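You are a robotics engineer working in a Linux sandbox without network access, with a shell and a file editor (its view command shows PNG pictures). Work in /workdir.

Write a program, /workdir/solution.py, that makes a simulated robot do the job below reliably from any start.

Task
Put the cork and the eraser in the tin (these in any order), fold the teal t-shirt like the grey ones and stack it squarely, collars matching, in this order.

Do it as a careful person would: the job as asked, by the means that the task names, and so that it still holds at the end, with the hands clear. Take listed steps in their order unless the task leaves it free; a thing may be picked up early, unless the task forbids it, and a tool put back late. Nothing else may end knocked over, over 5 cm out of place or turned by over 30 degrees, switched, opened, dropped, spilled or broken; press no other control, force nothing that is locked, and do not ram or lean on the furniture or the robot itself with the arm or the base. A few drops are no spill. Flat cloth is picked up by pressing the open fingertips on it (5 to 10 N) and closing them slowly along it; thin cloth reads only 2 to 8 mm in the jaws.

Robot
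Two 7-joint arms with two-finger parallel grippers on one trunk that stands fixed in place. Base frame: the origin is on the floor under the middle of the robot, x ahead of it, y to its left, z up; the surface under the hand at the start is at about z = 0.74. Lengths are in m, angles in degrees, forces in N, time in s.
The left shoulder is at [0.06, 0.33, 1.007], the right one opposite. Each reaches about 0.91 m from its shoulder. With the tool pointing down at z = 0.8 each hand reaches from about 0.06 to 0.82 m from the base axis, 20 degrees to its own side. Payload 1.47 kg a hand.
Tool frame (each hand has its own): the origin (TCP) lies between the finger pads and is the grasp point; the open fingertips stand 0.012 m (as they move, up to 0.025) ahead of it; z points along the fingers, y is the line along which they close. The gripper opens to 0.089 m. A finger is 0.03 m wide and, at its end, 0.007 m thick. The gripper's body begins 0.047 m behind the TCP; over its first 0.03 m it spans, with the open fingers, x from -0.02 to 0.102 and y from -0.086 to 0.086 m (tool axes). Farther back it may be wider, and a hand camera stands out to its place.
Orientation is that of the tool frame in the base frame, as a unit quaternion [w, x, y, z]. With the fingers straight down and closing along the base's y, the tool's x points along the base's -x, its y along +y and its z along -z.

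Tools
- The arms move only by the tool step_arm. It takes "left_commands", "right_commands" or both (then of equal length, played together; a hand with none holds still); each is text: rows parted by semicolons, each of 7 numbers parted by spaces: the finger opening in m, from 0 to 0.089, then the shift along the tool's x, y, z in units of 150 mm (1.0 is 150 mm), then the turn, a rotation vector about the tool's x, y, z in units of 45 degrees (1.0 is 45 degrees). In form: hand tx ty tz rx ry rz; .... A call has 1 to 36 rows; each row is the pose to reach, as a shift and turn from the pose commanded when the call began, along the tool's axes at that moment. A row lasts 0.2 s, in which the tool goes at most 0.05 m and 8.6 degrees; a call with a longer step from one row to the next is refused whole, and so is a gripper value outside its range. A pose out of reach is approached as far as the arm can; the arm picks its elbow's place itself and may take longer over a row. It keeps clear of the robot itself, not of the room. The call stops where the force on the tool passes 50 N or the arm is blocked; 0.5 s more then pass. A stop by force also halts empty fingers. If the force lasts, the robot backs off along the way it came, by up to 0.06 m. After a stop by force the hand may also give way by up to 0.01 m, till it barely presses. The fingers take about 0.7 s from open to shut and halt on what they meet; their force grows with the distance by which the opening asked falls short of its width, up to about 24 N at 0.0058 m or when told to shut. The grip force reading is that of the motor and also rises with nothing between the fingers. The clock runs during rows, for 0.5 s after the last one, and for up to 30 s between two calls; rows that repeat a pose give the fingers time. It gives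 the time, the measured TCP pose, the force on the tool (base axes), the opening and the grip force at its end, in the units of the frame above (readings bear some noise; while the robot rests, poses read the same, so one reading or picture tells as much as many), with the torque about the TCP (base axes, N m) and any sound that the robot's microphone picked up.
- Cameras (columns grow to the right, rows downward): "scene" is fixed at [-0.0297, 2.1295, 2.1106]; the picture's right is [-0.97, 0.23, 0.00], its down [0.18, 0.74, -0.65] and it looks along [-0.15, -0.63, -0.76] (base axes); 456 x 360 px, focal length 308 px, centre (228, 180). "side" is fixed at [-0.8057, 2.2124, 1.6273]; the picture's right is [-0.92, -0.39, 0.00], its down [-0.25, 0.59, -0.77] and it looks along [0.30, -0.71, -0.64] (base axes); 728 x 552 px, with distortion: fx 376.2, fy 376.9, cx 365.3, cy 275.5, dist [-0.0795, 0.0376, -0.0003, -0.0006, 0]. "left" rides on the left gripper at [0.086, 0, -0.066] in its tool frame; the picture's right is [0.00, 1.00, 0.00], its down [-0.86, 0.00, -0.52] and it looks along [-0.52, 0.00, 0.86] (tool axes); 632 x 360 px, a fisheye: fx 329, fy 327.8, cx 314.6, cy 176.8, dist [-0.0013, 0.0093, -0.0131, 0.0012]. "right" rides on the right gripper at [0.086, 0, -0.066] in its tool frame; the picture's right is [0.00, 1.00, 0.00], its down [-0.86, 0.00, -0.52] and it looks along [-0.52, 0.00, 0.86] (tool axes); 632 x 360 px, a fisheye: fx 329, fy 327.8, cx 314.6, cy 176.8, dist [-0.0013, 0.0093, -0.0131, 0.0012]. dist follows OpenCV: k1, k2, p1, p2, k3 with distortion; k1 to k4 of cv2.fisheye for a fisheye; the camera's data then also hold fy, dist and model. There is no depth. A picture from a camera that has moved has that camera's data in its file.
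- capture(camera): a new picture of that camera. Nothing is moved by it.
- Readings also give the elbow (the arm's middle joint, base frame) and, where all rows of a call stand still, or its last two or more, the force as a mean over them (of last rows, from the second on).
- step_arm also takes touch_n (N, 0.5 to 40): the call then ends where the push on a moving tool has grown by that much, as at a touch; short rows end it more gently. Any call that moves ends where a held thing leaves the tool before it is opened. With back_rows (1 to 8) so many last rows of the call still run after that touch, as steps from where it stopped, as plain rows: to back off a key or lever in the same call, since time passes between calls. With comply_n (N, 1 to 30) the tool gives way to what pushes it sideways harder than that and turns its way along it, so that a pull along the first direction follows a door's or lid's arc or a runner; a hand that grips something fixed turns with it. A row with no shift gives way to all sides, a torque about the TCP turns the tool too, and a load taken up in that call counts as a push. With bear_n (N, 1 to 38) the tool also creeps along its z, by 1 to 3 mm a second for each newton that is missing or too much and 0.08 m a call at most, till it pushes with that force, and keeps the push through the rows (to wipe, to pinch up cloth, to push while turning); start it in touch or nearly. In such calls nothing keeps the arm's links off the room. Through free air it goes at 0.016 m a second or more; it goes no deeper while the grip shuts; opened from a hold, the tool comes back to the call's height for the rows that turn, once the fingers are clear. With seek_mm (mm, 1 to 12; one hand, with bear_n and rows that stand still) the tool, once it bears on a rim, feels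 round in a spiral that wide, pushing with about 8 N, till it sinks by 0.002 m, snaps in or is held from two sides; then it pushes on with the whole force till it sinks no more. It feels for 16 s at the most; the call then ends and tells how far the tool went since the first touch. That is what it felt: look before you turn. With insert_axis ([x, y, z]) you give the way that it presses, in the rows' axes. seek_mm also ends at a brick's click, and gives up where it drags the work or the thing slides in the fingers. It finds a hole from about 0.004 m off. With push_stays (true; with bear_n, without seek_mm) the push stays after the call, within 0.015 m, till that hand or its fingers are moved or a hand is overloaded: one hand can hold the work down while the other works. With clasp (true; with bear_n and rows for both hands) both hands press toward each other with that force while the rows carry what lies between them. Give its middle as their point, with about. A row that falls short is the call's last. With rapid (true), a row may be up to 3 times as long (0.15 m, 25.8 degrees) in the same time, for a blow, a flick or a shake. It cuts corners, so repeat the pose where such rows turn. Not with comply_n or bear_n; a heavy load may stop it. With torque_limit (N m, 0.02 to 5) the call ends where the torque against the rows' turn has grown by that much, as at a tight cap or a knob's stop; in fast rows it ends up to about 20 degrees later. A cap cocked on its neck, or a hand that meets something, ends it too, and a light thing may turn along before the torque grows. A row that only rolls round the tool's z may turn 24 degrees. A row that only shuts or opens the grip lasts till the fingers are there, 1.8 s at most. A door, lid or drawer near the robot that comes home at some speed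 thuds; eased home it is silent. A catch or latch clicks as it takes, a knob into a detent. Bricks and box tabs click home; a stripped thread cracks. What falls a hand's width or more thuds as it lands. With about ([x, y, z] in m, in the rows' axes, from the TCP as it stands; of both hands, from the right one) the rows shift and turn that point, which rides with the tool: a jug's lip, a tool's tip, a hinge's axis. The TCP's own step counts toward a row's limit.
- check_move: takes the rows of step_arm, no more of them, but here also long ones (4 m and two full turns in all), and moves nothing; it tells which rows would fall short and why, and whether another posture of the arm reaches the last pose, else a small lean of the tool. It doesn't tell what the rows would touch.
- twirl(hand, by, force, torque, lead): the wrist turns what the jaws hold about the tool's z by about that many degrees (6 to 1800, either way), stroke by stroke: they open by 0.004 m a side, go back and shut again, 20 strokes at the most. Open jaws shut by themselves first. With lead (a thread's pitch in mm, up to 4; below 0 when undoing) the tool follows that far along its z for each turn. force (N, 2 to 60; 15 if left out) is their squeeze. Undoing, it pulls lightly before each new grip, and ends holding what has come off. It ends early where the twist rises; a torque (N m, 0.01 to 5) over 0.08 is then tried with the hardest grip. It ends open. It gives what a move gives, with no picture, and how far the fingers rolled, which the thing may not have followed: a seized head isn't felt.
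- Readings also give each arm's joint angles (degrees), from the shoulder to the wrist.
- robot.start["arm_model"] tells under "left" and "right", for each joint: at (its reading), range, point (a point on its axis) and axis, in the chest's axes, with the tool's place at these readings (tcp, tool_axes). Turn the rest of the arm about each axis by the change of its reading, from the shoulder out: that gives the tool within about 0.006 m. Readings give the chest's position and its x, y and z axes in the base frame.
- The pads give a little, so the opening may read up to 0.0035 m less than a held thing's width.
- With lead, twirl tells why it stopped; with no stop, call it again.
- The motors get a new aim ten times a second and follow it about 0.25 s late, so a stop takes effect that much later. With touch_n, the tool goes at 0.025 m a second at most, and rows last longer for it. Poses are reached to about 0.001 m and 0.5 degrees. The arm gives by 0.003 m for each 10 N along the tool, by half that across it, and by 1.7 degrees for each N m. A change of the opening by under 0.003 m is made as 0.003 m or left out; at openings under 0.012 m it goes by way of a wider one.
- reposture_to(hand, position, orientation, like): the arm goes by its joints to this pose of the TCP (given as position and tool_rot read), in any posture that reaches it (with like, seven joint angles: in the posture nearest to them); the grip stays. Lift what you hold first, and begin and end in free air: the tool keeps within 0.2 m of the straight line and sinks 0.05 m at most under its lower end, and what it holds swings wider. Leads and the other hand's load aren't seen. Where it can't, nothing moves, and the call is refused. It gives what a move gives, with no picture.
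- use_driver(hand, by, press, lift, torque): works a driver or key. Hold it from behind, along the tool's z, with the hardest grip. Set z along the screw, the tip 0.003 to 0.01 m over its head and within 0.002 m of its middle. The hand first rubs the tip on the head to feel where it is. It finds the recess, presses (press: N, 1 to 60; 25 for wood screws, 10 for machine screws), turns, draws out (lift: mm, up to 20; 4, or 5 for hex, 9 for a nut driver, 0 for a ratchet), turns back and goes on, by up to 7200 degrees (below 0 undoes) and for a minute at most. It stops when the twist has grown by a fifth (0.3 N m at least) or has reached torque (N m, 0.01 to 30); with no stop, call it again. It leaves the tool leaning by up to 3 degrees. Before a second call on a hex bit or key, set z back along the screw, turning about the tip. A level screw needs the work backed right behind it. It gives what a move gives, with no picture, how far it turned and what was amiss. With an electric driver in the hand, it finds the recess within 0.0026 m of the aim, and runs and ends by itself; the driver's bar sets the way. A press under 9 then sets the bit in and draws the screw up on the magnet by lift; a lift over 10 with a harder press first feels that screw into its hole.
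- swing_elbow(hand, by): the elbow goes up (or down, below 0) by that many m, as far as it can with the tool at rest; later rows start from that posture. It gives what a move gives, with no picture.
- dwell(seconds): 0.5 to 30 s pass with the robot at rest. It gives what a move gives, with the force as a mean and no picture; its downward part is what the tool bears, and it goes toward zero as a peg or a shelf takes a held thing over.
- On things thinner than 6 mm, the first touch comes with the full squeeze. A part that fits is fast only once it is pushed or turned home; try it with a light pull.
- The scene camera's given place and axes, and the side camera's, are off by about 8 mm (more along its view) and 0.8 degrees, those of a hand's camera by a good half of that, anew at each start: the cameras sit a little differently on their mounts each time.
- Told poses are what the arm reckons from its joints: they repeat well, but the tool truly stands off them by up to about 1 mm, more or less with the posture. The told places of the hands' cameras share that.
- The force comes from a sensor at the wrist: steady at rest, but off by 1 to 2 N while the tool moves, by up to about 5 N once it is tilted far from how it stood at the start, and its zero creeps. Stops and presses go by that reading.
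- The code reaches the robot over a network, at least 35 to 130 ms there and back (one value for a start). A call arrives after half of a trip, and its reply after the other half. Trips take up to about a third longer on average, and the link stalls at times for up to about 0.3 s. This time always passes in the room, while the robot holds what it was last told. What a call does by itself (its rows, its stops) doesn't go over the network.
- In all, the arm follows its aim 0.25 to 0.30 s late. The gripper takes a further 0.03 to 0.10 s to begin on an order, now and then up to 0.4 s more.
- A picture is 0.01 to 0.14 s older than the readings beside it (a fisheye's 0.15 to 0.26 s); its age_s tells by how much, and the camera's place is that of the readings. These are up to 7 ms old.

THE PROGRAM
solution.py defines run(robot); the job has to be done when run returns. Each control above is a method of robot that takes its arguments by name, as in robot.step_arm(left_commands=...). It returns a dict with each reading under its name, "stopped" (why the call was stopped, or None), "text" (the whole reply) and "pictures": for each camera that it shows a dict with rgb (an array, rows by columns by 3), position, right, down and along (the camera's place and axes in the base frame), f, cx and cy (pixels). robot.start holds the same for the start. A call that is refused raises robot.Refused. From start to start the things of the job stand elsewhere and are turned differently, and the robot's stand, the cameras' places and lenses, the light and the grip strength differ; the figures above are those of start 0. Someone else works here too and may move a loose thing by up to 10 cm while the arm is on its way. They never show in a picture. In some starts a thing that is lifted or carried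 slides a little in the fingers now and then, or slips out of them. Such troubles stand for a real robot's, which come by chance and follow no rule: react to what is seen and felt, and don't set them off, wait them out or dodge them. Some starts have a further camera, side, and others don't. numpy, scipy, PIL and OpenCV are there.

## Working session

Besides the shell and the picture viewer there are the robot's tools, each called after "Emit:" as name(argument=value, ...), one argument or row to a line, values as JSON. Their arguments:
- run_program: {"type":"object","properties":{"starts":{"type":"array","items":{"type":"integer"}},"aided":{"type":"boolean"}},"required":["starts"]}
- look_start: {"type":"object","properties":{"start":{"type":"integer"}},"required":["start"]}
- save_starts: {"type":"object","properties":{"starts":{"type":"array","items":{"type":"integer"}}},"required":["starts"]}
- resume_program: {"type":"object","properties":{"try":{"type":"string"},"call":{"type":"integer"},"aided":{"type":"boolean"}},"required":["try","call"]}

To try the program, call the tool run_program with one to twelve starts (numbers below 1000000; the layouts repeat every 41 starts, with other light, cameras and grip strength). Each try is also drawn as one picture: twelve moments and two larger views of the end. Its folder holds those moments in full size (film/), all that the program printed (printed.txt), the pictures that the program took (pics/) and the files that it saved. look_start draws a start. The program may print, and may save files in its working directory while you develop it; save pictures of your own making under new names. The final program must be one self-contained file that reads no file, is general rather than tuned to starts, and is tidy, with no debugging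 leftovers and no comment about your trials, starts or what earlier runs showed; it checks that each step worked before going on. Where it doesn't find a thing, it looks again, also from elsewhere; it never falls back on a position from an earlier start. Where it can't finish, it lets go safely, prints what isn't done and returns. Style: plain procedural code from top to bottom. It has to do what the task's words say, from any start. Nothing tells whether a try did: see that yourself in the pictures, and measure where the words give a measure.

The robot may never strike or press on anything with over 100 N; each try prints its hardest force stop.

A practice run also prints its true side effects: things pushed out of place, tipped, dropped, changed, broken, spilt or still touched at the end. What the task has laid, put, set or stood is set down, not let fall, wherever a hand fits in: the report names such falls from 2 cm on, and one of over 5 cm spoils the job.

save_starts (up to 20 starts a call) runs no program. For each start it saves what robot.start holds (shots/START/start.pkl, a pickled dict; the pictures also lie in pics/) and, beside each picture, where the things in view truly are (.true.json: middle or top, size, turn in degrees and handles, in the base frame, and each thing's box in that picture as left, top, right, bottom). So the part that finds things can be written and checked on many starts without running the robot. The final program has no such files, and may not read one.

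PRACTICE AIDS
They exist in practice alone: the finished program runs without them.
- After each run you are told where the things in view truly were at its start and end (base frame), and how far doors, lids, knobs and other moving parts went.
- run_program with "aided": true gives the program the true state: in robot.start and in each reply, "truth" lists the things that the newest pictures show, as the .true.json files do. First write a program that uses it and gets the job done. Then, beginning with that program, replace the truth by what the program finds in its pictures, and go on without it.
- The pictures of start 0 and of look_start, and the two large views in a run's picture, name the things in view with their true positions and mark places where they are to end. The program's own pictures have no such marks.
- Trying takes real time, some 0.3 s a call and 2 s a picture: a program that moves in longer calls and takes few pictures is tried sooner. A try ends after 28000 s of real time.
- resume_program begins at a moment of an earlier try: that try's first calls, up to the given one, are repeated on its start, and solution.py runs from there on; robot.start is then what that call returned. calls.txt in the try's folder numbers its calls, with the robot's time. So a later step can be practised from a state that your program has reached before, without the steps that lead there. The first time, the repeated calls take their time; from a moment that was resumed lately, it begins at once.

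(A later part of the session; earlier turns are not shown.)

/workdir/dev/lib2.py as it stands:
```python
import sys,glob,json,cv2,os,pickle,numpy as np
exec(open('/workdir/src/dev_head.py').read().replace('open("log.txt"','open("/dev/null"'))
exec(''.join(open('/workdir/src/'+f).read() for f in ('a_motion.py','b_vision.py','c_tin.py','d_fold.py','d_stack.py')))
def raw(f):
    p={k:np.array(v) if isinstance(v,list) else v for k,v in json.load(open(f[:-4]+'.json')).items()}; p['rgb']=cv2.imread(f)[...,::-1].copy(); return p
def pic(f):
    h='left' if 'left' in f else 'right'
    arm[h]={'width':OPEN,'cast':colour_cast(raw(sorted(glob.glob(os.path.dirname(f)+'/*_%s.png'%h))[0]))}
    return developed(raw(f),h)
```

Emit:
run_program(
  starts=[537578,632928,977006,633446,107496,335327,497803,153051,786201,700070,31,33],
)

```text
start 537578: the program ran to its end; ended at 323 s after 211 calls; force stops 0; side effects: none; picture: runs/080_start537578/film.png
truly, at the start (base frame, m): cork middle [0.444, -0.175, 0.757], turned -88.0 degrees; tin top [0.723, -0.33, 0.744], turned -90.0 degrees; eraser middle [0.453, 0.243, 0.748], turned -109.0 degrees; teal t-shirt middle [0.571, 0.02, 0.742], its own corners (two of the hem, then the upper outer ends) [[0.34, -0.146, 0.742], [0.339, 0.187, 0.742], [0.686, 0.273, 0.743], [0.686, -0.232, 0.743]], the middle of its top edge [0.774, 0.02, 0.742], 100% lying open; folded grey t-shirt middle [0.505, -0.376, 0.771], turned -92.0 degrees; palette middle [0.443, 0.383, 0.749], turned -90.0 degrees; folded grey t-shirt middle [0.515, -0.375, 0.75], turned -94.0 degrees; thimble cup middle [0.37, 0.381, 0.753], turned -90.0 degrees; model cradle middle [0.536, 0.41, 0.747], turned -90.0 degrees; wooden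 painting handle middle [0.448, 0.453, 0.768], turned -90.0 degrees; thimble cup middle [0.37, 0.443, 0.753], turned -90.0 degrees; coal store middle [0.632, 0.44, 0.774], turned -90.0 degrees; tin middle [0.723, -0.33, 0.75], turned -90.0 degrees
truly, at the end (base frame, m): cork middle [0.723, -0.359, 0.761], turned -109.0 degrees; tin top [0.723, -0.33, 0.744], turned -90.0 degrees; eraser middle [0.453, 0.243, 0.748], turned -109.0 degrees; teal t-shirt middle [0.571, 0.02, 0.742], its own corners (two of the hem, then the upper outer ends) [[0.34, -0.146, 0.742], [0.339, 0.187, 0.742], [0.686, 0.273, 0.743], [0.686, -0.232, 0.743]], the middle of its top edge [0.774, 0.02, 0.742], 100% lying open; drip tray middle [0.365, 0.579, 0.746], turned -90.0 degrees; purple brush middle [0.424, 0.566, 0.756], turned 1.0 degrees; red round brush middle [0.382, 0.772, 0.756], turned 1.0 degrees; thimble cup middle [0.37, 0.443, 0.753], turned -90.0 degrees; red round brush middle [0.424, 0.772, 0.756], turned 1.0 degrees; wooden painting handle middle [0.448, 0.453, 0.768], turned -90.0 degrees; thimble cup middle [0.37, 0.381, 0.753], turned -90.0 degrees
Stopped: the cork did not get into the tin. Not done: put the cork in the tin; put the eraser in the tin; fold the teal t-shirt; stack it on the grey ones.

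start 632928: the program ran to its end; ended at 300 s after 154 calls; force stops 0; side effects: none; picture: runs/080_start632928/film.png
truly, at the start (base frame, m): cork middle [0.32, -0.166, 0.757], turned -106.0 degrees; tin top [0.652, -0.258, 0.744], turned -89.0 degrees; eraser middle [0.432, 0.353, 0.748], turned -26.0 degrees; teal t-shirt middle [0.471, 0.07, 0.742], its own corners (two of the hem, then the upper outer ends) [[0.24, -0.097, 0.742], [0.24, 0.236, 0.742], [0.586, 0.322, 0.743], [0.586, -0.182, 0.743]], the middle of its top edge [0.674, 0.07, 0.742], 100% lying open; folded grey t-shirt middle [0.364, -0.332, 0.771], turned -108.0 degrees; folded grey t-shirt middle [0.373, -0.33, 0.75], turned -111.0 degrees; model cradle middle [0.436, 0.46, 0.747], turned -90.0 degrees; coal store middle [0.532, 0.49, 0.774], turned -90.0 degrees; palette middle [0.343, 0.433, 0.749], turned -90.0 degrees; tin middle [0.652, -0.258, 0.75], turned -89.0 degrees; thimble cup middle [0.27, 0.431, 0.753], turned -90.0 degrees; wooden painting handle middle [0.348, 0.503, 0.768], turned -90.0 degrees; thimble cup middle [0.27, 0.493, 0.753], turned -90.0 degrees
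truly, at the end (base frame, m): cork middle [0.654, -0.289, 0.761], turned -135.0 degrees; tin top [0.653, -0.258, 0.744], turned -89.0 degrees; eraser middle [0.648, -0.22, 0.752], turned -79.0 degrees; teal t-shirt middle [0.358, -0.333, 0.794], its own corners (two of the hem, then the upper outer ends) [[0.455, -0.346, 0.792], [0.441, -0.375, 0.795], [0.407, -0.291, 0.8], [0.392, -0.299, 0.804]], the middle of its top edge [0.457, -0.372, 0.79], 26% lying open; purple brush middle [0.324, 0.616, 0.756], turned 1.0 degrees; drip tray middle [0.265, 0.629, 0.746], turned -90.0 degrees; wooden painting handle middle [0.348, 0.503, 0.768], turned -90.0 degrees; thimble cup middle [0.27, 0.493, 0.753], turned -90.0 degrees; thimble cup middle [0.27, 0.431, 0.753], turned -90.0 degrees; red round brush middle [0.282, 0.822, 0.756], turned 1.0 degrees; palette middle [0.343, 0.433, 0.749], turned -90.0 degrees; red round brush middle [0.324, 0.822, 0.756], turned 1.0 degrees; model cradle middle [0.436, 0.46, 0.747], turned -90.0 degrees; coal store middle [0.532, 0.49, 0.774], turned -90.0 degrees

start 977006: the program ran to its end; ended at 326 s after 168 calls; force stops 0; side effects: none; picture: runs/080_start977006/film.png
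truly, at the start (base frame, m): cork middle [0.369, -0.204, 0.757], turned 112.0 degrees; tin top [0.724, -0.339, 0.744], turned -77.0 degrees; eraser middle [0.496, 0.338, 0.748], turned 33.0 degrees; teal t-shirt middle [0.571, 0.07, 0.742], its own corners (two of the hem, then the upper outer ends) [[0.34, -0.096, 0.742], [0.339, 0.237, 0.742], [0.686, 0.323, 0.743], [0.686, -0.182, 0.743]], the middle of its top edge [0.774, 0.07, 0.742], 100% lying open; folded grey t-shirt middle [0.5, -0.367, 0.771], turned -89.0 degrees; folded grey t-shirt middle [0.51, -0.363, 0.75], turned -91.0 degrees; tin middle [0.724, -0.339, 0.75], turned -77.0 degrees; palette middle [0.443, 0.433, 0.749], turned -90.0 degrees; thimble cup middle [0.37, 0.431, 0.753], turned -90.0 degrees; model cradle middle [0.536, 0.46, 0.747], turned -90.0 degrees; wooden painting handle middle [0.448, 0.503, 0.768], turned -90.0 degrees; thimble cup middle [0.37, 0.493, 0.753], turned -90.0 degrees
truly, at the end (base frame, m): cork middle [0.738, -0.364, 0.761], turned 74.0 degrees; tin top [0.724, -0.339, 0.744], turned -77.0 degrees; eraser middle [0.72, -0.302, 0.752], turned 2.0 degrees; teal t-shirt middle [0.491, -0.367, 0.793], its own corners (two of the hem, then the upper outer ends) [[0.584, -0.328, 0.792], [0.583, -0.382, 0.795], [0.529, -0.323, 0.801], [0.513, -0.301, 0.803]], the middle of its top edge [0.599, -0.363, 0.783], 27% lying open; drip tray middle [0.365, 0.629, 0.746], turned -90.0 degrees; purple brush middle [0.424, 0.616, 0.756], turned 1.0 degrees; thimble cup middle [0.37, 0.493, 0.753], turned -90.0 degrees; wooden painting handle middle [0.448, 0.503, 0.768], turned -90.0 degrees; thimble cup middle [0.37, 0.431, 0.753], turned -90.0 degrees; red round brush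 middle [0.382, 0.822, 0.756], turned 1.0 degrees; red round brush middle [0.424, 0.822, 0.756], turned 1.0 degrees; palette middle [0.443, 0.433, 0.749], turned -90.0 degrees

start 633446: the program ran to its end; ended at 307 s after 158 calls; force stops 0; side effects: none; picture: runs/080_start633446/film.png
truly, at the start (base frame, m): cork middle [0.255, -0.208, 0.757], turned -103.0 degrees; tin top [0.698, -0.328, 0.744], turned -56.0 degrees; eraser middle [0.274, 0.293, 0.748], turned -137.0 degrees; teal t-shirt middle [0.471, 0.07, 0.742], its own corners (two of the hem, then the upper outer ends) [[0.24, -0.096, 0.742], [0.239, 0.237, 0.742], [0.586, 0.323, 0.743], [0.586, -0.182, 0.743]], the middle of its top edge [0.674, 0.07, 0.742], 100% lying open; folded grey t-shirt middle [0.403, -0.363, 0.771], turned -95.0 degrees; folded grey t-shirt middle [0.413, -0.365, 0.75], turned -98.0 degrees; palette middle [0.343, 0.433, 0.749], turned -90.0 degrees; model cradle middle [0.436, 0.46, 0.747], turned -90.0 degrees; thimble cup middle [0.27, 0.431, 0.753], turned -90.0 degrees; tin middle [0.698, -0.328, 0.75], turned -56.0 degrees; coal store middle [0.532, 0.49, 0.774], turned -90.0 degrees; wooden painting handle middle [0.348, 0.503, 0.768], turned -90.0 degrees; thimble cup middle [0.27, 0.493, 0.753], turned -90.0 degrees
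truly, at the end (base frame, m): cork middle [0.717, -0.352, 0.761], turned 43.0 degrees; tin top [0.698, -0.329, 0.744], turned -56.0 degrees; eraser middle [0.678, -0.296, 0.752], turned -176.0 degrees; teal t-shirt middle [0.395, -0.36, 0.794], its own corners (two of the hem, then the upper outer ends) [[0.491, -0.334, 0.792], [0.466, -0.396, 0.789], [0.412, -0.348, 0.799], [0.433, -0.335, 0.791]], the middle of its top edge [0.507, -0.36, 0.784], 27% lying open; purple brush middle [0.324, 0.616, 0.756], turned 1.0 degrees; drip tray middle [0.265, 0.629, 0.746], turned -90.0 degrees; wooden painting handle middle [0.348, 0.503, 0.768], turned -90.0 degrees; thimble cup middle [0.27, 0.493, 0.753], turned -90.0 degrees; thimble cup middle [0.27, 0.431, 0.753], turned -90.0 degrees; red round brush middle [0.282, 0.822, 0.756], turned 1.0 degrees; palette middle [0.343, 0.433, 0.749], turned -90.0 degrees; red round brush middle [0.324, 0.822, 0.756], turned 1.0 degrees; model cradle middle [0.436, 0.46, 0.747], turned -90.0 degrees; coal store middle [0.532, 0.49, 0.774], turned -90.0 degrees

start 107496: the program ran to its end; ended at 299 s after 158 calls; force stops 0; side effects: none; picture: runs/080_start107496/film.png
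truly, at the start (base frame, m): cork middle [0.348, -0.299, 0.757], turned -104.0 degrees; tin top [0.664, -0.41, 0.744], turned -96.0 degrees; eraser middle [0.277, 0.258, 0.748], turned 140.0 degrees; teal t-shirt middle [0.471, -0.03, 0.742], its own corners (two of the hem, then the upper outer ends) [[0.24, -0.197, 0.742], [0.24, 0.136, 0.742], [0.586, 0.222, 0.743], [0.586, -0.282, 0.743]], the middle of its top edge [0.674, -0.03, 0.742], 100% lying open; folded grey t-shirt middle [0.438, -0.457, 0.771], turned -93.0 degrees; folded grey t-shirt middle [0.448, -0.456, 0.75], turned -95.0 degrees; palette middle [0.343, 0.333, 0.749], turned -90.0 degrees; model cradle middle [0.436, 0.36, 0.747], turned -90.0 degrees; coal store middle [0.532, 0.39, 0.774], turned -90.0 degrees; thimble cup middle [0.27, 0.331, 0.753], turned -90.0 degrees; wooden painting handle middle [0.348, 0.403, 0.768], turned -90.0 degrees
truly, at the end (base frame, m): cork middle [0.661, -0.441, 0.761], turned -120.0 degrees; tin top [0.664, -0.41, 0.744], turned -96.0 degrees; eraser middle [0.663, -0.372, 0.752], turned -4.0 degrees; teal t-shirt middle [0.433, -0.461, 0.793], its own corners (two of the hem, then the upper outer ends) [[0.536, -0.437, 0.792], [0.525, -0.489, 0.793], [0.466, -0.41, 0.795], [0.437, -0.455, 0.793]], the middle of its top edge [0.539, -0.464, 0.79], 27% lying open; red round brush middle [0.282, 0.722, 0.756], turned 1.0 degrees; purple brush middle [0.324, 0.516, 0.756], turned 1.0 degrees; drip tray middle [0.265, 0.529, 0.746], turned -90.0 degrees; red round brush middle [0.324, 0.722, 0.756], turned 1.0 degrees; wooden painting handle middle [0.348, 0.403, 0.768], turned -90.0 degrees; stubby brown paint pot middle [0.385, 0.827, 0.775], turned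 -90.0 degrees; thimble cup middle [0.27, 0.393, 0.753], turned -90.0 degrees; stubby red paint pot middle [0.455, 0.827, 0.775], turned -90.0 degrees; thimble cup middle [0.27, 0.331, 0.753], turned -90.0 degrees; palette middle [0.343, 0.333, 0.749], turned -90.0 degrees

start 335327: the program ran to its end; ended at 374 s after 195 calls; force stops 0; side effects: none; picture: runs/080_start335327/film.png
truly, at the start (base frame, m): cork middle [0.381, -0.227, 0.757], turned 117.0 degrees; tin top [0.697, -0.389, 0.744], turned -73.0 degrees; eraser middle [0.511, 0.335, 0.748], turned 121.0 degrees; teal t-shirt middle [0.521, 0.02, 0.742], its own corners (two of the hem, then the upper outer ends) [[0.29, -0.146, 0.742], [0.289, 0.187, 0.742], [0.636, 0.273, 0.743], [0.636, -0.232, 0.743]], the middle of its top edge [0.724, 0.02, 0.742], 100% lying open; coal store middle [0.582, 0.44, 0.774], turned -90.0 degrees; model cradle middle [0.486, 0.41, 0.747], turned -90.0 degrees; folded grey t-shirt middle [0.444, -0.425, 0.771], turned -87.0 degrees; palette middle [0.393, 0.383, 0.749], turned -90.0 degrees; folded grey t-shirt middle [0.455, -0.419, 0.75], turned -90.0 degrees; wooden painting handle middle [0.398, 0.453, 0.768], turned -90.0 degrees; thimble cup middle [0.32, 0.381, 0.753], turned -90.0 degrees
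truly, at the end (base frame, m): cork middle [0.713, -0.418, 0.761], turned 92.0 degrees; tin top [0.697, -0.389, 0.744], turned -73.0 degrees; eraser middle [0.688, -0.353, 0.752], turned 88.0 degrees; teal t-shirt middle [0.437, -0.428, 0.793], its own corners (two of the hem, then the upper outer ends) [[0.531, -0.389, 0.791], [0.521, -0.456, 0.79], [0.462, -0.374, 0.802], [0.456, -0.368, 0.801]], the middle of its top edge [0.545, -0.423, 0.785], 28% lying open; drip tray middle [0.315, 0.579, 0.746], turned -90.0 degrees; purple brush middle [0.374, 0.566, 0.756], turned 1.0 degrees; red round brush middle [0.332, 0.772, 0.756], turned 1.0 degrees; thimble cup middle [0.32, 0.443, 0.753], turned -90.0 degrees; red round brush middle [0.374, 0.772, 0.756], turned 1.0 degrees; wooden painting handle middle [0.398, 0.453, 0.768], turned -90.0 degrees; thimble cup middle [0.32, 0.381, 0.753], turned -90.0 degrees; palette middle [0.393, 0.383, 0.749], turned -90.0 degrees; stubby brown paint pot middle [0.435, 0.877, 0.775], turned -90.0 degrees

start 497803: the program ran to its end; ended at 327 s after 168 calls; force stops 0; side effects: none; picture: runs/080_start497803/film.png
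truly, at the start (base frame, m): cork middle [0.383, -0.211, 0.757], turned -99.0 degrees; tin top [0.696, -0.364, 0.744], turned -111.0 degrees; eraser middle [0.532, 0.272, 0.748], turned -77.0 degrees; teal t-shirt middle [0.521, 0.02, 0.742], its own corners (two of the hem, then the upper outer ends) [[0.29, -0.146, 0.742], [0.289, 0.187, 0.742], [0.636, 0.273, 0.743], [0.636, -0.232, 0.743]], the middle of its top edge [0.724, 0.02, 0.742], 100% lying open; folded grey t-shirt middle [0.404, -0.409, 0.771], turned -83.0 degrees; folded grey t-shirt middle [0.416, -0.4, 0.75], turned -86.0 degrees; tin middle [0.696, -0.364, 0.75], turned -111.0 degrees; palette middle [0.393, 0.383, 0.749], turned -90.0 degrees; thimble cup middle [0.32, 0.381, 0.753], turned -90.0 degrees; model cradle middle [0.486, 0.41, 0.747], turned -90.0 degrees; wooden painting handle middle [0.398, 0.453, 0.768], turned -90.0 degrees; coal store middle [0.582, 0.44, 0.774], turned -90.0 degrees; thimble cup middle [0.32, 0.443, 0.753], turned -90.0 degrees
truly, at the end (base frame, m): cork middle [0.686, -0.39, 0.761], turned -126.0 degrees; tin top [0.696, -0.363, 0.744], turned -111.0 degrees; eraser middle [0.705, -0.325, 0.752], turned -180.0 degrees; teal t-shirt middle [0.396, -0.407, 0.794], its own corners (two of the hem, then the upper outer ends) [[0.489, -0.364, 0.791], [0.481, -0.42, 0.792], [0.428, -0.352, 0.803], [0.419, -0.347, 0.801]], the middle of its top edge [0.503, -0.4, 0.784], 27% lying open; drip tray middle [0.315, 0.579, 0.746], turned -90.0 degrees; purple brush middle [0.374, 0.566, 0.756], turned 1.0 degrees; red round brush middle [0.332, 0.772, 0.756], turned 1.0 degrees; thimble cup middle [0.32, 0.443, 0.753], turned -90.0 degrees; red round brush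 middle [0.374, 0.772, 0.756], turned 1.0 degrees; wooden painting handle middle [0.398, 0.453, 0.768], turned -90.0 degrees; thimble cup middle [0.32, 0.381, 0.753], turned -90.0 degrees; palette middle [0.393, 0.383, 0.749], turned -90.0 degrees; stubby brown paint pot middle [0.435, 0.877, 0.775], turned -90.0 degrees

start 153051: the program ran to its end; ended at 304 s after 160 calls; force stops 0; side effects: none; picture: runs/080_start153051/film.png
truly, at the start (base frame, m): cork middle [0.461, -0.204, 0.757], turned -60.0 degrees; tin top [0.641, -0.287, 0.744], turned -81.0 degrees; eraser middle [0.299, 0.362, 0.748], turned -112.0 degrees; teal t-shirt middle [0.471, 0.07, 0.742], its own corners (two of the hem, then the upper outer ends) [[0.24, -0.097, 0.742], [0.24, 0.236, 0.742], [0.586, 0.322, 0.743], [0.586, -0.182, 0.743]], the middle of its top edge [0.674, 0.07, 0.742], 100% lying open; folded grey t-shirt middle [0.369, -0.356, 0.771], turned -93.0 degrees; folded grey t-shirt middle [0.379, -0.356, 0.75], turned -95.0 degrees; tin middle [0.641, -0.287, 0.75], turned -81.0 degrees; palette middle [0.343, 0.433, 0.749], turned -90.0 degrees; model cradle middle [0.436, 0.46, 0.747], turned -90.0 degrees; thimble cup middle [0.27, 0.431, 0.753], turned -90.0 degrees
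truly, at the end (base frame, m): cork middle [0.647, -0.317, 0.761], turned -77.0 degrees; tin top [0.642, -0.287, 0.744], turned -81.0 degrees; eraser middle [0.638, -0.248, 0.752], turned -172.0 degrees; teal t-shirt middle [0.361, -0.356, 0.794], its own corners (two of the hem, then the upper outer ends) [[0.455, -0.346, 0.793], [0.443, -0.383, 0.79], [0.394, -0.314, 0.8], [0.389, -0.286, 0.803]], the middle of its top edge [0.47, -0.353, 0.785], 27% lying open; purple brush middle [0.324, 0.616, 0.756], turned 1.0 degrees; drip tray middle [0.265, 0.629, 0.746], turned -90.0 degrees; wooden painting handle middle [0.348, 0.503, 0.768], turned -90.0 degrees; thimble cup middle [0.27, 0.493, 0.753], turned -90.0 degrees; thimble cup middle [0.27, 0.431, 0.753], turned -90.0 degrees; red round brush middle [0.282, 0.822, 0.756], turned 1.0 degrees; palette middle [0.343, 0.433, 0.749], turned -90.0 degrees; red round brush middle [0.324, 0.822, 0.756], turned 1.0 degrees; model cradle middle [0.436, 0.46, 0.747], turned -90.0 degrees; coal store middle [0.532, 0.49, 0.774], turned -90.0 degrees

start 786201: the program ran to its end; ended at 311 s after 158 calls; force stops 0; side effects: none; picture: runs/080_start786201/film.png
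truly, at the start (base frame, m): cork middle [0.447, -0.167, 0.757], turned -66.0 degrees; tin top [0.679, -0.35, 0.744], turned -60.0 degrees; eraser middle [0.379, 0.31, 0.748], turned 3.0 degrees; teal t-shirt middle [0.471, 0.07, 0.742], its own corners (two of the hem, then the upper outer ends) [[0.24, -0.096, 0.742], [0.239, 0.237, 0.742], [0.586, 0.323, 0.743], [0.586, -0.182, 0.743]], the middle of its top edge [0.674, 0.07, 0.742], 100% lying open; folded grey t-shirt middle [0.344, -0.376, 0.771], turned -90.0 degrees; folded grey t-shirt middle [0.354, -0.373, 0.75], turned -93.0 degrees; tin middle [0.679, -0.35, 0.75], turned -60.0 degrees; palette middle [0.343, 0.433, 0.749], turned -90.0 degrees; model cradle middle [0.436, 0.46, 0.747], turned -90.0 degrees; thimble cup middle [0.27, 0.431, 0.753], turned -90.0 degrees; coal store middle [0.532, 0.49, 0.774], turned -90.0 degrees; wooden painting handle middle [0.348, 0.503, 0.768], turned -90.0 degrees; thimble cup middle [0.27, 0.493, 0.753], turned -90.0 degrees
truly, at the end (base frame, m): cork middle [0.698, -0.375, 0.761], turned -93.0 degrees; tin top [0.679, -0.35, 0.744], turned -60.0 degrees; eraser middle [0.665, -0.315, 0.752], turned 2.0 degrees; teal t-shirt middle [0.338, -0.38, 0.794], its own corners (two of the hem, then the upper outer ends) [[0.44, -0.351, 0.792], [0.429, -0.405, 0.791], [0.366, -0.333, 0.805], [0.36, -0.329, 0.804]], the middle of its top edge [0.446, -0.383, 0.789], 28% lying open; purple brush middle [0.324, 0.616, 0.756], turned 1.0 degrees; drip tray middle [0.265, 0.629, 0.746], turned -90.0 degrees; wooden painting handle middle [0.348, 0.503, 0.768], turned -90.0 degrees; thimble cup middle [0.27, 0.493, 0.753], turned -90.0 degrees; thimble cup middle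 [0.27, 0.431, 0.753], turned -90.0 degrees; red round brush middle [0.282, 0.822, 0.756], turned 1.0 degrees; palette middle [0.343, 0.433, 0.749], turned -90.0 degrees; red round brush middle [0.324, 0.822, 0.756], turned 1.0 degrees; model cradle middle [0.436, 0.46, 0.747], turned -90.0 degrees; coal store middle [0.532, 0.49, 0.774], turned -90.0 degrees

start 700070: the program ran to its end; ended at 301 s after 154 calls; force stops 0; side effects: none; picture: runs/080_start700070/film.png
truly, at the start (base frame, m): cork middle [0.327, -0.202, 0.757], turned -60.0 degrees; tin top [0.728, -0.319, 0.744], turned -98.0 degrees; eraser middle [0.278, 0.307, 0.748], turned 116.0 degrees; teal t-shirt middle [0.471, 0.07, 0.742], its own corners (two of the hem, then the upper outer ends) [[0.24, -0.097, 0.742], [0.24, 0.236, 0.742], [0.586, 0.322, 0.743], [0.586, -0.182, 0.743]], the middle of its top edge [0.674, 0.07, 0.742], 100% lying open; folded grey t-shirt middle [0.495, -0.34, 0.771], turned -89.0 degrees; folded grey t-shirt middle [0.505, -0.336, 0.75], turned -91.0 degrees; palette middle [0.343, 0.433, 0.749], turned -90.0 degrees; model cradle middle [0.436, 0.46, 0.747], turned -90.0 degrees; thimble cup middle [0.27, 0.431, 0.753], turned -90.0 degrees; coal store middle [0.532, 0.49, 0.774], turned -90.0 degrees; wooden painting handle middle [0.348, 0.503, 0.768], turned -90.0 degrees
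truly, at the end (base frame, m): cork middle [0.726, -0.349, 0.761], turned -86.0 degrees; tin top [0.728, -0.319, 0.744], turned -98.0 degrees; eraser middle [0.736, -0.28, 0.752], turned 5.0 degrees; teal t-shirt middle [0.487, -0.339, 0.794], its own corners (two of the hem, then the upper outer ends) [[0.593, -0.314, 0.792], [0.575, -0.371, 0.794], [0.524, -0.291, 0.804], [0.492, -0.277, 0.807]], the middle of its top edge [0.593, -0.347, 0.79], 27% lying open; purple brush middle [0.324, 0.616, 0.756], turned 1.0 degrees; drip tray middle [0.265, 0.629, 0.746], turned -90.0 degrees; wooden painting handle middle [0.348, 0.503, 0.768], turned -90.0 degrees; thimble cup middle [0.27, 0.493, 0.753], turned -90.0 degrees; thimble cup middle [0.27, 0.431, 0.753], turned -90.0 degrees; red round brush middle [0.282, 0.822, 0.756], turned 1.0 degrees; palette middle [0.343, 0.433, 0.749], turned -90.0 degrees; red round brush middle [0.324, 0.822, 0.756], turned 1.0 degrees; model cradle middle [0.436, 0.46, 0.747], turned -90.0 degrees; coal store middle [0.532, 0.49, 0.774], turned -90.0 degrees

start 31: the program ran to its end; ended at 302 s after 158 calls; force stops 0; side effects: none; picture: runs/080_start31/film.png
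truly, at the start (base frame, m): cork middle [0.317, -0.17, 0.757], turned -17.0 degrees; tin top [0.719, -0.293, 0.744], turned -126.0 degrees; eraser middle [0.437, 0.332, 0.748], turned 85.0 degrees; teal t-shirt middle [0.471, 0.07, 0.742], its own corners (two of the hem, then the upper outer ends) [[0.24, -0.096, 0.742], [0.239, 0.237, 0.742], [0.586, 0.323, 0.743], [0.586, -0.182, 0.743]], the middle of its top edge [0.674, 0.07, 0.742], 100% lying open; folded grey t-shirt middle [0.388, -0.369, 0.771], turned -89.0 degrees; folded grey t-shirt middle [0.398, -0.366, 0.75], turned -92.0 degrees; palette middle [0.343, 0.433, 0.749], turned -90.0 degrees; model cradle middle [0.436, 0.46, 0.747], turned -90.0 degrees; thimble cup middle [0.27, 0.431, 0.753], turned -90.0 degrees; tin middle [0.719, -0.293, 0.75], turned -126.0 degrees; coal store middle [0.532, 0.49, 0.774], turned -90.0 degrees; wooden painting handle middle [0.348, 0.503, 0.768], turned -90.0 degrees; thimble cup middle [0.27, 0.493, 0.753], turned -90.0 degrees
truly, at the end (base frame, m): cork middle [0.706, -0.316, 0.761], turned -46.0 degrees; tin top [0.719, -0.293, 0.744], turned -126.0 degrees; eraser middle [0.738, -0.259, 0.752], turned 6.0 degrees; teal t-shirt middle [0.375, -0.367, 0.793], its own corners (two of the hem, then the upper outer ends) [[0.466, -0.336, 0.792], [0.464, -0.394, 0.791], [0.402, -0.3, 0.798], [0.399, -0.316, 0.801]], the middle of its top edge [0.487, -0.373, 0.783], 27% lying open; purple brush middle [0.324, 0.616, 0.756], turned 1.0 degrees; drip tray middle [0.265, 0.629, 0.746], turned -90.0 degrees; wooden painting handle middle [0.348, 0.503, 0.768], turned -90.0 degrees; thimble cup middle [0.27, 0.493, 0.753], turned -90.0 degrees; thimble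 cup middle [0.27, 0.431, 0.753], turned -90.0 degrees; red round brush middle [0.282, 0.822, 0.756], turned 1.0 degrees; palette middle [0.343, 0.433, 0.749], turned -90.0 degrees; red round brush middle [0.324, 0.822, 0.756], turned 1.0 degrees; model cradle middle [0.436, 0.46, 0.747], turned -90.0 degrees; coal store middle [0.532, 0.49, 0.774], turned -90.0 degrees

start 33: the program ran to its end; ended at 313 s after 160 calls; force stops 0; side effects: none; picture: runs/080_start33/film.png
truly, at the start (base frame, m): cork middle [0.25, -0.122, 0.757], turned -76.0 degrees; tin top [0.684, -0.305, 0.744], turned -74.0 degrees; eraser middle [0.307, 0.276, 0.748], turned -16.0 degrees; teal t-shirt middle [0.471, 0.07, 0.742], its own corners (two of the hem, then the upper outer ends) [[0.24, -0.096, 0.742], [0.239, 0.237, 0.742], [0.586, 0.323, 0.743], [0.586, -0.182, 0.743]], the middle of its top edge [0.674, 0.07, 0.742], 100% lying open; folded grey t-shirt middle [0.408, -0.339, 0.771], turned -100.0 degrees; folded grey t-shirt middle [0.418, -0.342, 0.75], turned -102.0 degrees; tin middle [0.684, -0.305, 0.75], turned -74.0 degrees; palette middle [0.343, 0.433, 0.749], turned -90.0 degrees; model cradle middle [0.436, 0.46, 0.747], turned -90.0 degrees; thimble cup middle [0.27, 0.431, 0.753], turned -90.0 degrees; coal store middle [0.532, 0.49, 0.774], turned -90.0 degrees; wooden painting handle middle [0.348, 0.503, 0.768], turned -90.0 degrees; thimble cup middle [0.27, 0.493, 0.753], turned -90.0 degrees
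truly, at the end (base frame, m): cork middle [0.713, -0.335, 0.761], turned -124.0 degrees; tin top [0.684, -0.305, 0.744], turned -74.0 degrees; eraser middle [0.677, -0.269, 0.752], turned 6.0 degrees; teal t-shirt middle [0.402, -0.337, 0.794], its own corners (two of the hem, then the upper outer ends) [[0.505, -0.318, 0.792], [0.484, -0.372, 0.793], [0.436, -0.292, 0.801], [0.435, -0.278, 0.802]], the middle of its top edge [0.506, -0.358, 0.786], 27% lying open; purple brush middle [0.324, 0.616, 0.756], turned 1.0 degrees; drip tray middle [0.265, 0.629, 0.746], turned -90.0 degrees; wooden painting handle middle [0.348, 0.503, 0.768], turned -90.0 degrees; thimble cup middle [0.27, 0.493, 0.753], turned -90.0 degrees; thimble cup middle [0.27, 0.431, 0.753], turned -90.0 degrees; red round brush middle [0.282, 0.822, 0.756], turned 1.0 degrees; palette middle [0.343, 0.433, 0.749], turned -90.0 degrees; red round brush middle [0.324, 0.822, 0.756], turned 1.0 degrees; model cradle middle [0.436, 0.46, 0.747], turned -90.0 degrees; coal store middle [0.532, 0.49, 0.774], turned -90.0 degrees
```

```bash
cd /workdir/dev; python3 fin2.py 080; grep "!!\|refused\|not pressed" ../runs/080*/log.txt | cut -c9-170; for f in ../runs/080*/log.txt; do echo $f $(grep -c pinched $f) $(grep -E "pinched|tugged| over " $f | grep -E "l tip=\[ ?0\.(6[3-9]|7|3)" | tail -n +3 | sed -E 's/.*(pinched|tugged|over).*w=0.00(..).*w=0.00(..)/\1 \2 \3/' | tr '\n' ' ' | cut -c1-150); done
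```

```text
107496 pile 0.438 -0.457 -3.0 size 219 x 184 box 222 x 192 yaw 1.2 beyond (collar fold left right) [-1. -6.  0.  3.] 28 pics
153051 pile 0.369 -0.356 -3.0 size 223 x 183 box 227 x 191 yaw 2.5 beyond (collar fold left right) [ 1. -3.  2. -0.] 28 pics
31 pile 0.388 -0.369 1.0 size 229 x 181 box 233 x 190 yaw 0.6 beyond (collar fold left right) [ 1.  3.  3. -2.] 29 pics
33 pile 0.408 -0.339 -10.0 size 222 x 181 box 222 x 198 yaw 2.7 beyond (collar fold left right) [-2. -5.  5.  4.] 28 pics
335327 pile 0.444 -0.425 3.0 size 222 x 183 box 224 x 189 yaw -0.0 beyond (collar fold left right) [-1. -4. -2.  2.] 32 pics
497803 pile 0.404 -0.409 7.0 size 222 x 181 box 225 x 190 yaw 0.0 beyond (collar fold left right) [-3. -2.  4. -2.] 29 pics
537578 NONE
632928 pile 0.364 -0.332 -18.0 size 223 x 171 box 225 x 186 yaw 0.0 beyond (collar fold left right) [ 2. -6. -7.  4.] 28 pics
633446 pile 0.403 -0.363 -5.0 size 226 x 180 box 228 x 184 yaw 0.4 beyond (collar fold left right) [ 0. -1. -2. -3.] 28 pics
700070 pile 0.495 -0.34 1.0 size 220 x 186 box 223 x 200 yaw -0.7 beyond (collar fold left right) [-1. -4.  4.  7.] 28 pics
786201 pile 0.344 -0.376 0.0 size 221 x 190 box 221 x 199 yaw 2.4 beyond (collar fold left right) [-1. -7.  6.  5.] 28 pics
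977006 pile 0.5 -0.368 1.0 size 225 x 190 box 230 x 194 yaw 1.1 beyond (collar fold left right) [ 1. -0.  5.  0.] 29 pics
080_start335327/log.txt: 222.1 !! right hand out of reach, approached as far as the arm can: row 3 (row 3: the arm is stretched; short by 0.037 m and 0.0 degrees)
080_start335327/log.txt: 223.1 !! right hand out of reach, approached as far as the arm can: row 1 (row 1: the arm is stretched; short by 0.025 m and 0.0 degrees)
080_start537578/log.txt: 319.4 !! Traceback (most recent call last):
../runs/080_start107496/log.txt 5 over 20 48
../runs/080_start153051/log.txt 5 over 48 20 pinched 99 92
../runs/080_start31/log.txt 5 over 44 40 pinched 84 96
../runs/080_start33/log.txt 5 over 20 28
../runs/080_start335327/log.txt 6 pinched 21 17 pinched 21 53 tugged 21 48 over 21 27
../runs/080_start497803/log.txt 5 pinched 37 52 tugged 33 44 over 19 44 pinched 89 92
../runs/080_start537578/log.txt 0
../runs/080_start632928/log.txt 5 over 35 39
../runs/080_start633446/log.txt 5 over 65 44
../runs/080_start700070/log.txt 5 over 32 20
../runs/080_start786201/log.txt 5 over 21 28 pinched 80 91
../runs/080_start977006/log.txt 5 pinched 40 48 over 40 44 pinched 20 48 tugged 20 44 over 20 40
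```

View /workdir/dev/m.jpg

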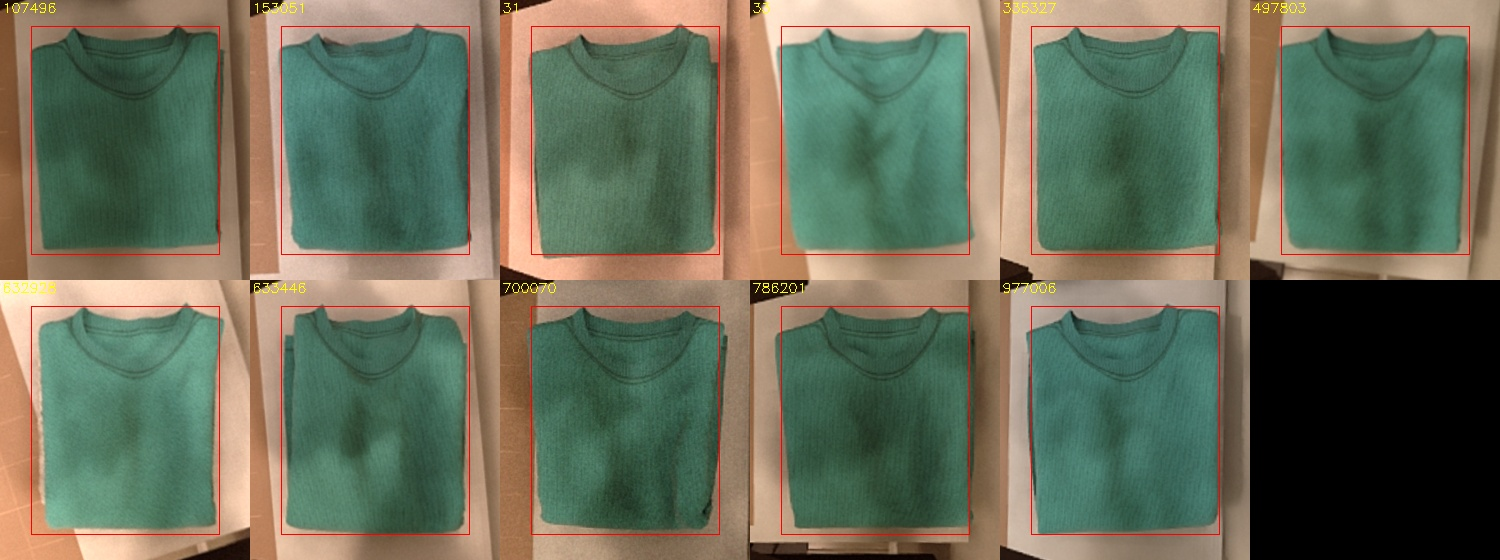

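```bash
cd /workdir; ls runs/080_start537578 runs/080_start537578/pics | head -80; cat runs/080_start537578/log.txt | head -80
```

```text
runs/080_start537578:
calls.txt
film
film.png
joints.pkl
log.txt
pics
printed.txt
solution.py
state_survey.pkl
v01.pkl
v02.pkl
v03.pkl
v04.pkl
v05.pkl
v06.pkl
v07.pkl
v08.pkl
v09.pkl
v10.pkl
v11.pkl
v12.pkl
v13.pkl
v14.pkl
v15.pkl
v16.pkl
v17.pkl
v18.pkl
v19.pkl
v20.pkl
v21.pkl
v22.pkl
v23.pkl
v24.pkl
v25.pkl
v26.pkl
v27.pkl
v28.pkl
v29.pkl
v30.pkl
v31.pkl
v32.pkl
v33.pkl
v34.pkl
v35.pkl
v36.pkl
v37.pkl
v38.pkl
v39.pkl
v40.pkl
v41.pkl
v42.pkl
v43.pkl
v44.pkl
v45.pkl
v46.pkl
v47.pkl
v48.pkl
v49.pkl
v50.pkl
v51.pkl
v52.pkl
v53.pkl
v54.pkl
v55.pkl
v56.pkl
v57.pkl
v58.pkl
v59.pkl
v60.pkl
v61.pkl

runs/080_start537578/pics:
000_left.json
000_left.png
000_right.json
000_right.png
000_scene.json
000_scene.png
000_side.json
   0.0 calibrated [-0.2679  5.4339  7.2259] [-0.0731 -0.0142 -0.0507] True
   0.0 calibrated [-0.5211 -3.9175  3.7717] [ 0.0868 -0.0406 -0.114 ] True
   0.0 swing left 0.00 low 0.121 0.121 0.121 wall 0.612 stray 0.105 2
   3.0 plan ['right'] 0.00 gap 0.361 wall 0.115 faults 0.00 0.00
   3.0 swing right 0.00 low 0.121 0.121 0.121 wall 0.000 stray 0.020 2
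   5.8 picture v01
   5.8 plan ['right'] 0.00 gap 0.297 wall 0.116 faults 0.00 0.00
   5.8 swing right 0.00 low 0.121 0.121 0.121 wall 0.116 stray 0.022 2
   9.5 picture v02
   9.5 plan ['right'] 0.00 gap 0.443 wall 0.112 faults 0.00 0.00
   9.5 swing right 0.00 low 0.121 0.121 0.121 wall 0.109 stray 0.029 2
  12.0 picture v03
  12.0 calibrated [-0.7092 -3.8281  3.4198] [ 0.188   0.089  -0.2026] True
  12.0 plan ['right'] 0.00 gap 0.450 wall 0.076 faults 0.00 0.00
  12.0 swing right 0.00 low 0.121 0.121 0.121 wall 0.076 stray 0.003 2
  19.5 picture v04
  19.5 plan ['right'] 0.00 gap 0.453 wall 0.097 faults 0.00 0.00
  19.5 swing right 0.00 low 0.121 0.121 0.121 wall 0.075 stray 0.004 2
  21.1 picture v05
  21.1 survey [0.5585 0.0242] -0.5503315048403764 {'middle': array([ 0.5061, -0.3752]), 'yaw': -1.2619046855322722, 'height': 0.03149749122063757, 'size': array([0.2183, 0.1814]), 'score': 0.721069933617214} {'middle': array([ 0.7178, -0.3344]), 'yaw': 92, 'score': 0.8745588}
  21.1 == checkpoint survey
  21.1 plan ['right'] 0.00 gap 0.471 wall 0.068 faults 0.00 0.00
  21.1 swing right 0.00 low 0.121 0.121 0.121 wall 0.068 stray 0.057 2
  30.8 picture v06
  30.8 tin {'middle': array([ 0.7271, -0.3331]), 'yaw': 92, 'score': 0.97312963}
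  30.8 grip 1 right 0.0
  30.8 plan ['right'] 0.00 gap 0.450 wall 0.055 faults 0.00 0.00
  30.8 swing right 0.00 low 0.121 0.111 0.111 wall 0.067 stray 0.026 2
  34.9 picture v07
  34.9 hover cork [ 0.4455 -0.1753] {'middle': array([ 0.4411, -0.1759]), 'yaw': 22.212156295776367, 'rank': 2.027313483850355} opening 0.06
  36.2 picture v08
  36.2 low {'middle': array([ 0.4412, -0.1783]), 'yaw': 10.119245529174805, 'rank': 1.8860891389765144}
  39.9 gripped 0.0272
  49.9 play ended: short 0.0083 stopped in row 7 (right hand): the force on the tool changed by as much as was asked; the commanded pose now lies on the row's line, as far along as t
  49.9 set down at 0.0002
  53.8 plan ['right'] 0.00 gap 0.472 wall 0.070 faults 0.00 0.00
  53.8 swing right 0.00 low 0.121 0.121 0.121 wall 0.055 stray 0.016 2
  57.3 picture v09
  57.3 tin {'middle': array([ 0.7272, -0.3261]), 'yaw': 92, 'score': 0.97209394}
  57.3 after carry cork [ 0.7283 -0.3671] None
  57.3 plan ['right'] 0.00 gap 0.475 wall 0.064 faults 0.00 0.00
  57.3 swing right 0.00 low 0.121 0.121 0.121 wall 0.064 stray 0.007 2
  59.4 picture v10
  59.4 plan ['right'] 0.00 gap 0.474 wall 0.065 faults 0.00 0.00
  59.4 swing right 0.00 low 0.121 0.121 0.121 wall 0.064 stray 0.000 2
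  60.7 picture v11
  60.7 plan ['right'] 0.00 gap 0.352 wall 0.135 faults 0.00 0.00
  60.7 swing right 0.00 low 0.121 0.121 0.121 wall 0.065 stray 0.061 2
  64.5    posture right [ 45.   2.  -3. 107. -22.  93. 135.] [ 29.   2.  13. 107. -23.  93. 136.]
  64.5 picture v12
  64.5 grip 1 right 0.0
  64.5 plan ['right'] 0.00 gap 0.485 wall 0.048 faults 0.00 0.00
  64.5 swing right 0.00 low 0.121 0.111 0.111 wall 0.049 stray 0.060 2
  69.8 picture v13
  69.8 hover cork [ 0.7405 -0.3715] {'middle': array([ 0.7219, -0.3663]), 'yaw': 176.86363983154297, 'rank': 1.2011726027679965} opening 0.06
  69.8 grip 1 right 0.0
  69.8 plan ['right'] 0.00 gap 0.487 wall 0.047 faults 0.00 0.00
  69.8 swing right 0.00 low 0.110 0.110 0.111 wall 0.047 stray 0.000 2
  72.6 picture v14
  72.6 hover cork [ 0.7219 -0.3663] {'middle': array([ 0.7244, -0.3677]), 'yaw': 155.91053009033203, 'rank': 1.343009173929436} opening 0.06
  74.0 picture v15
  74.0 low {'middle': array([ 0.7195, -0.3678]), 'yaw': 164.39756774902344, 'rank': 1.323381717286852}
  77.7 gripped 0.0272
  85.8 play ended: short 0.0053 stopped in row 8 (right hand): the force on the tool changed by as much as was asked; the commanded pose now lies on the row's line, as far along as t
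  85.8 set down at -0.0028
  89.7 plan ['right'] 0.00 gap 0.469 wall 0.073 faults 0.00 0.00
  89.7 swing right 0.00 low 0.121 0.121 0.121 wall 0.052 stray 0.018 2
  93.2 picture v16
  93.2 tin {'middle': array([ 0.7278, -0.3341]), 'yaw': 92, 'score': 0.9734127}
  93.2 after carry cork [ 0.7284 -0.3601] None
  93.2 plan ['right'] 0.00 gap 0.477 wall 0.061 faults 0.00 0.00
  93.2 swing right 0.00 low 0.121 0.121 0.121 wall 0.061 stray 0.007 2
  95.2 picture v17
  95.2 plan ['right'] 0.00 gap 0.474 wall 0.065 faults 0.00 0.00
  95.2 swing right 0.00 low 0.121 0.121 0.121 wall 0.064 stray 0.000 2
  96.5 picture v18
  96.5 plan ['right'] 0.00 gap 0.352 wall 0.135 faults 0.00 0.00
  96.5 swing right 0.00 low 0.121 0.121 0.121 wall 0.065 stray 0.061 2
 100.3    posture right [ 45.   2.  -3. 107. -22.  93. 135.] [ 29.   2.  13. 107. -23.  93. 136.]
 100.3 picture v19
```

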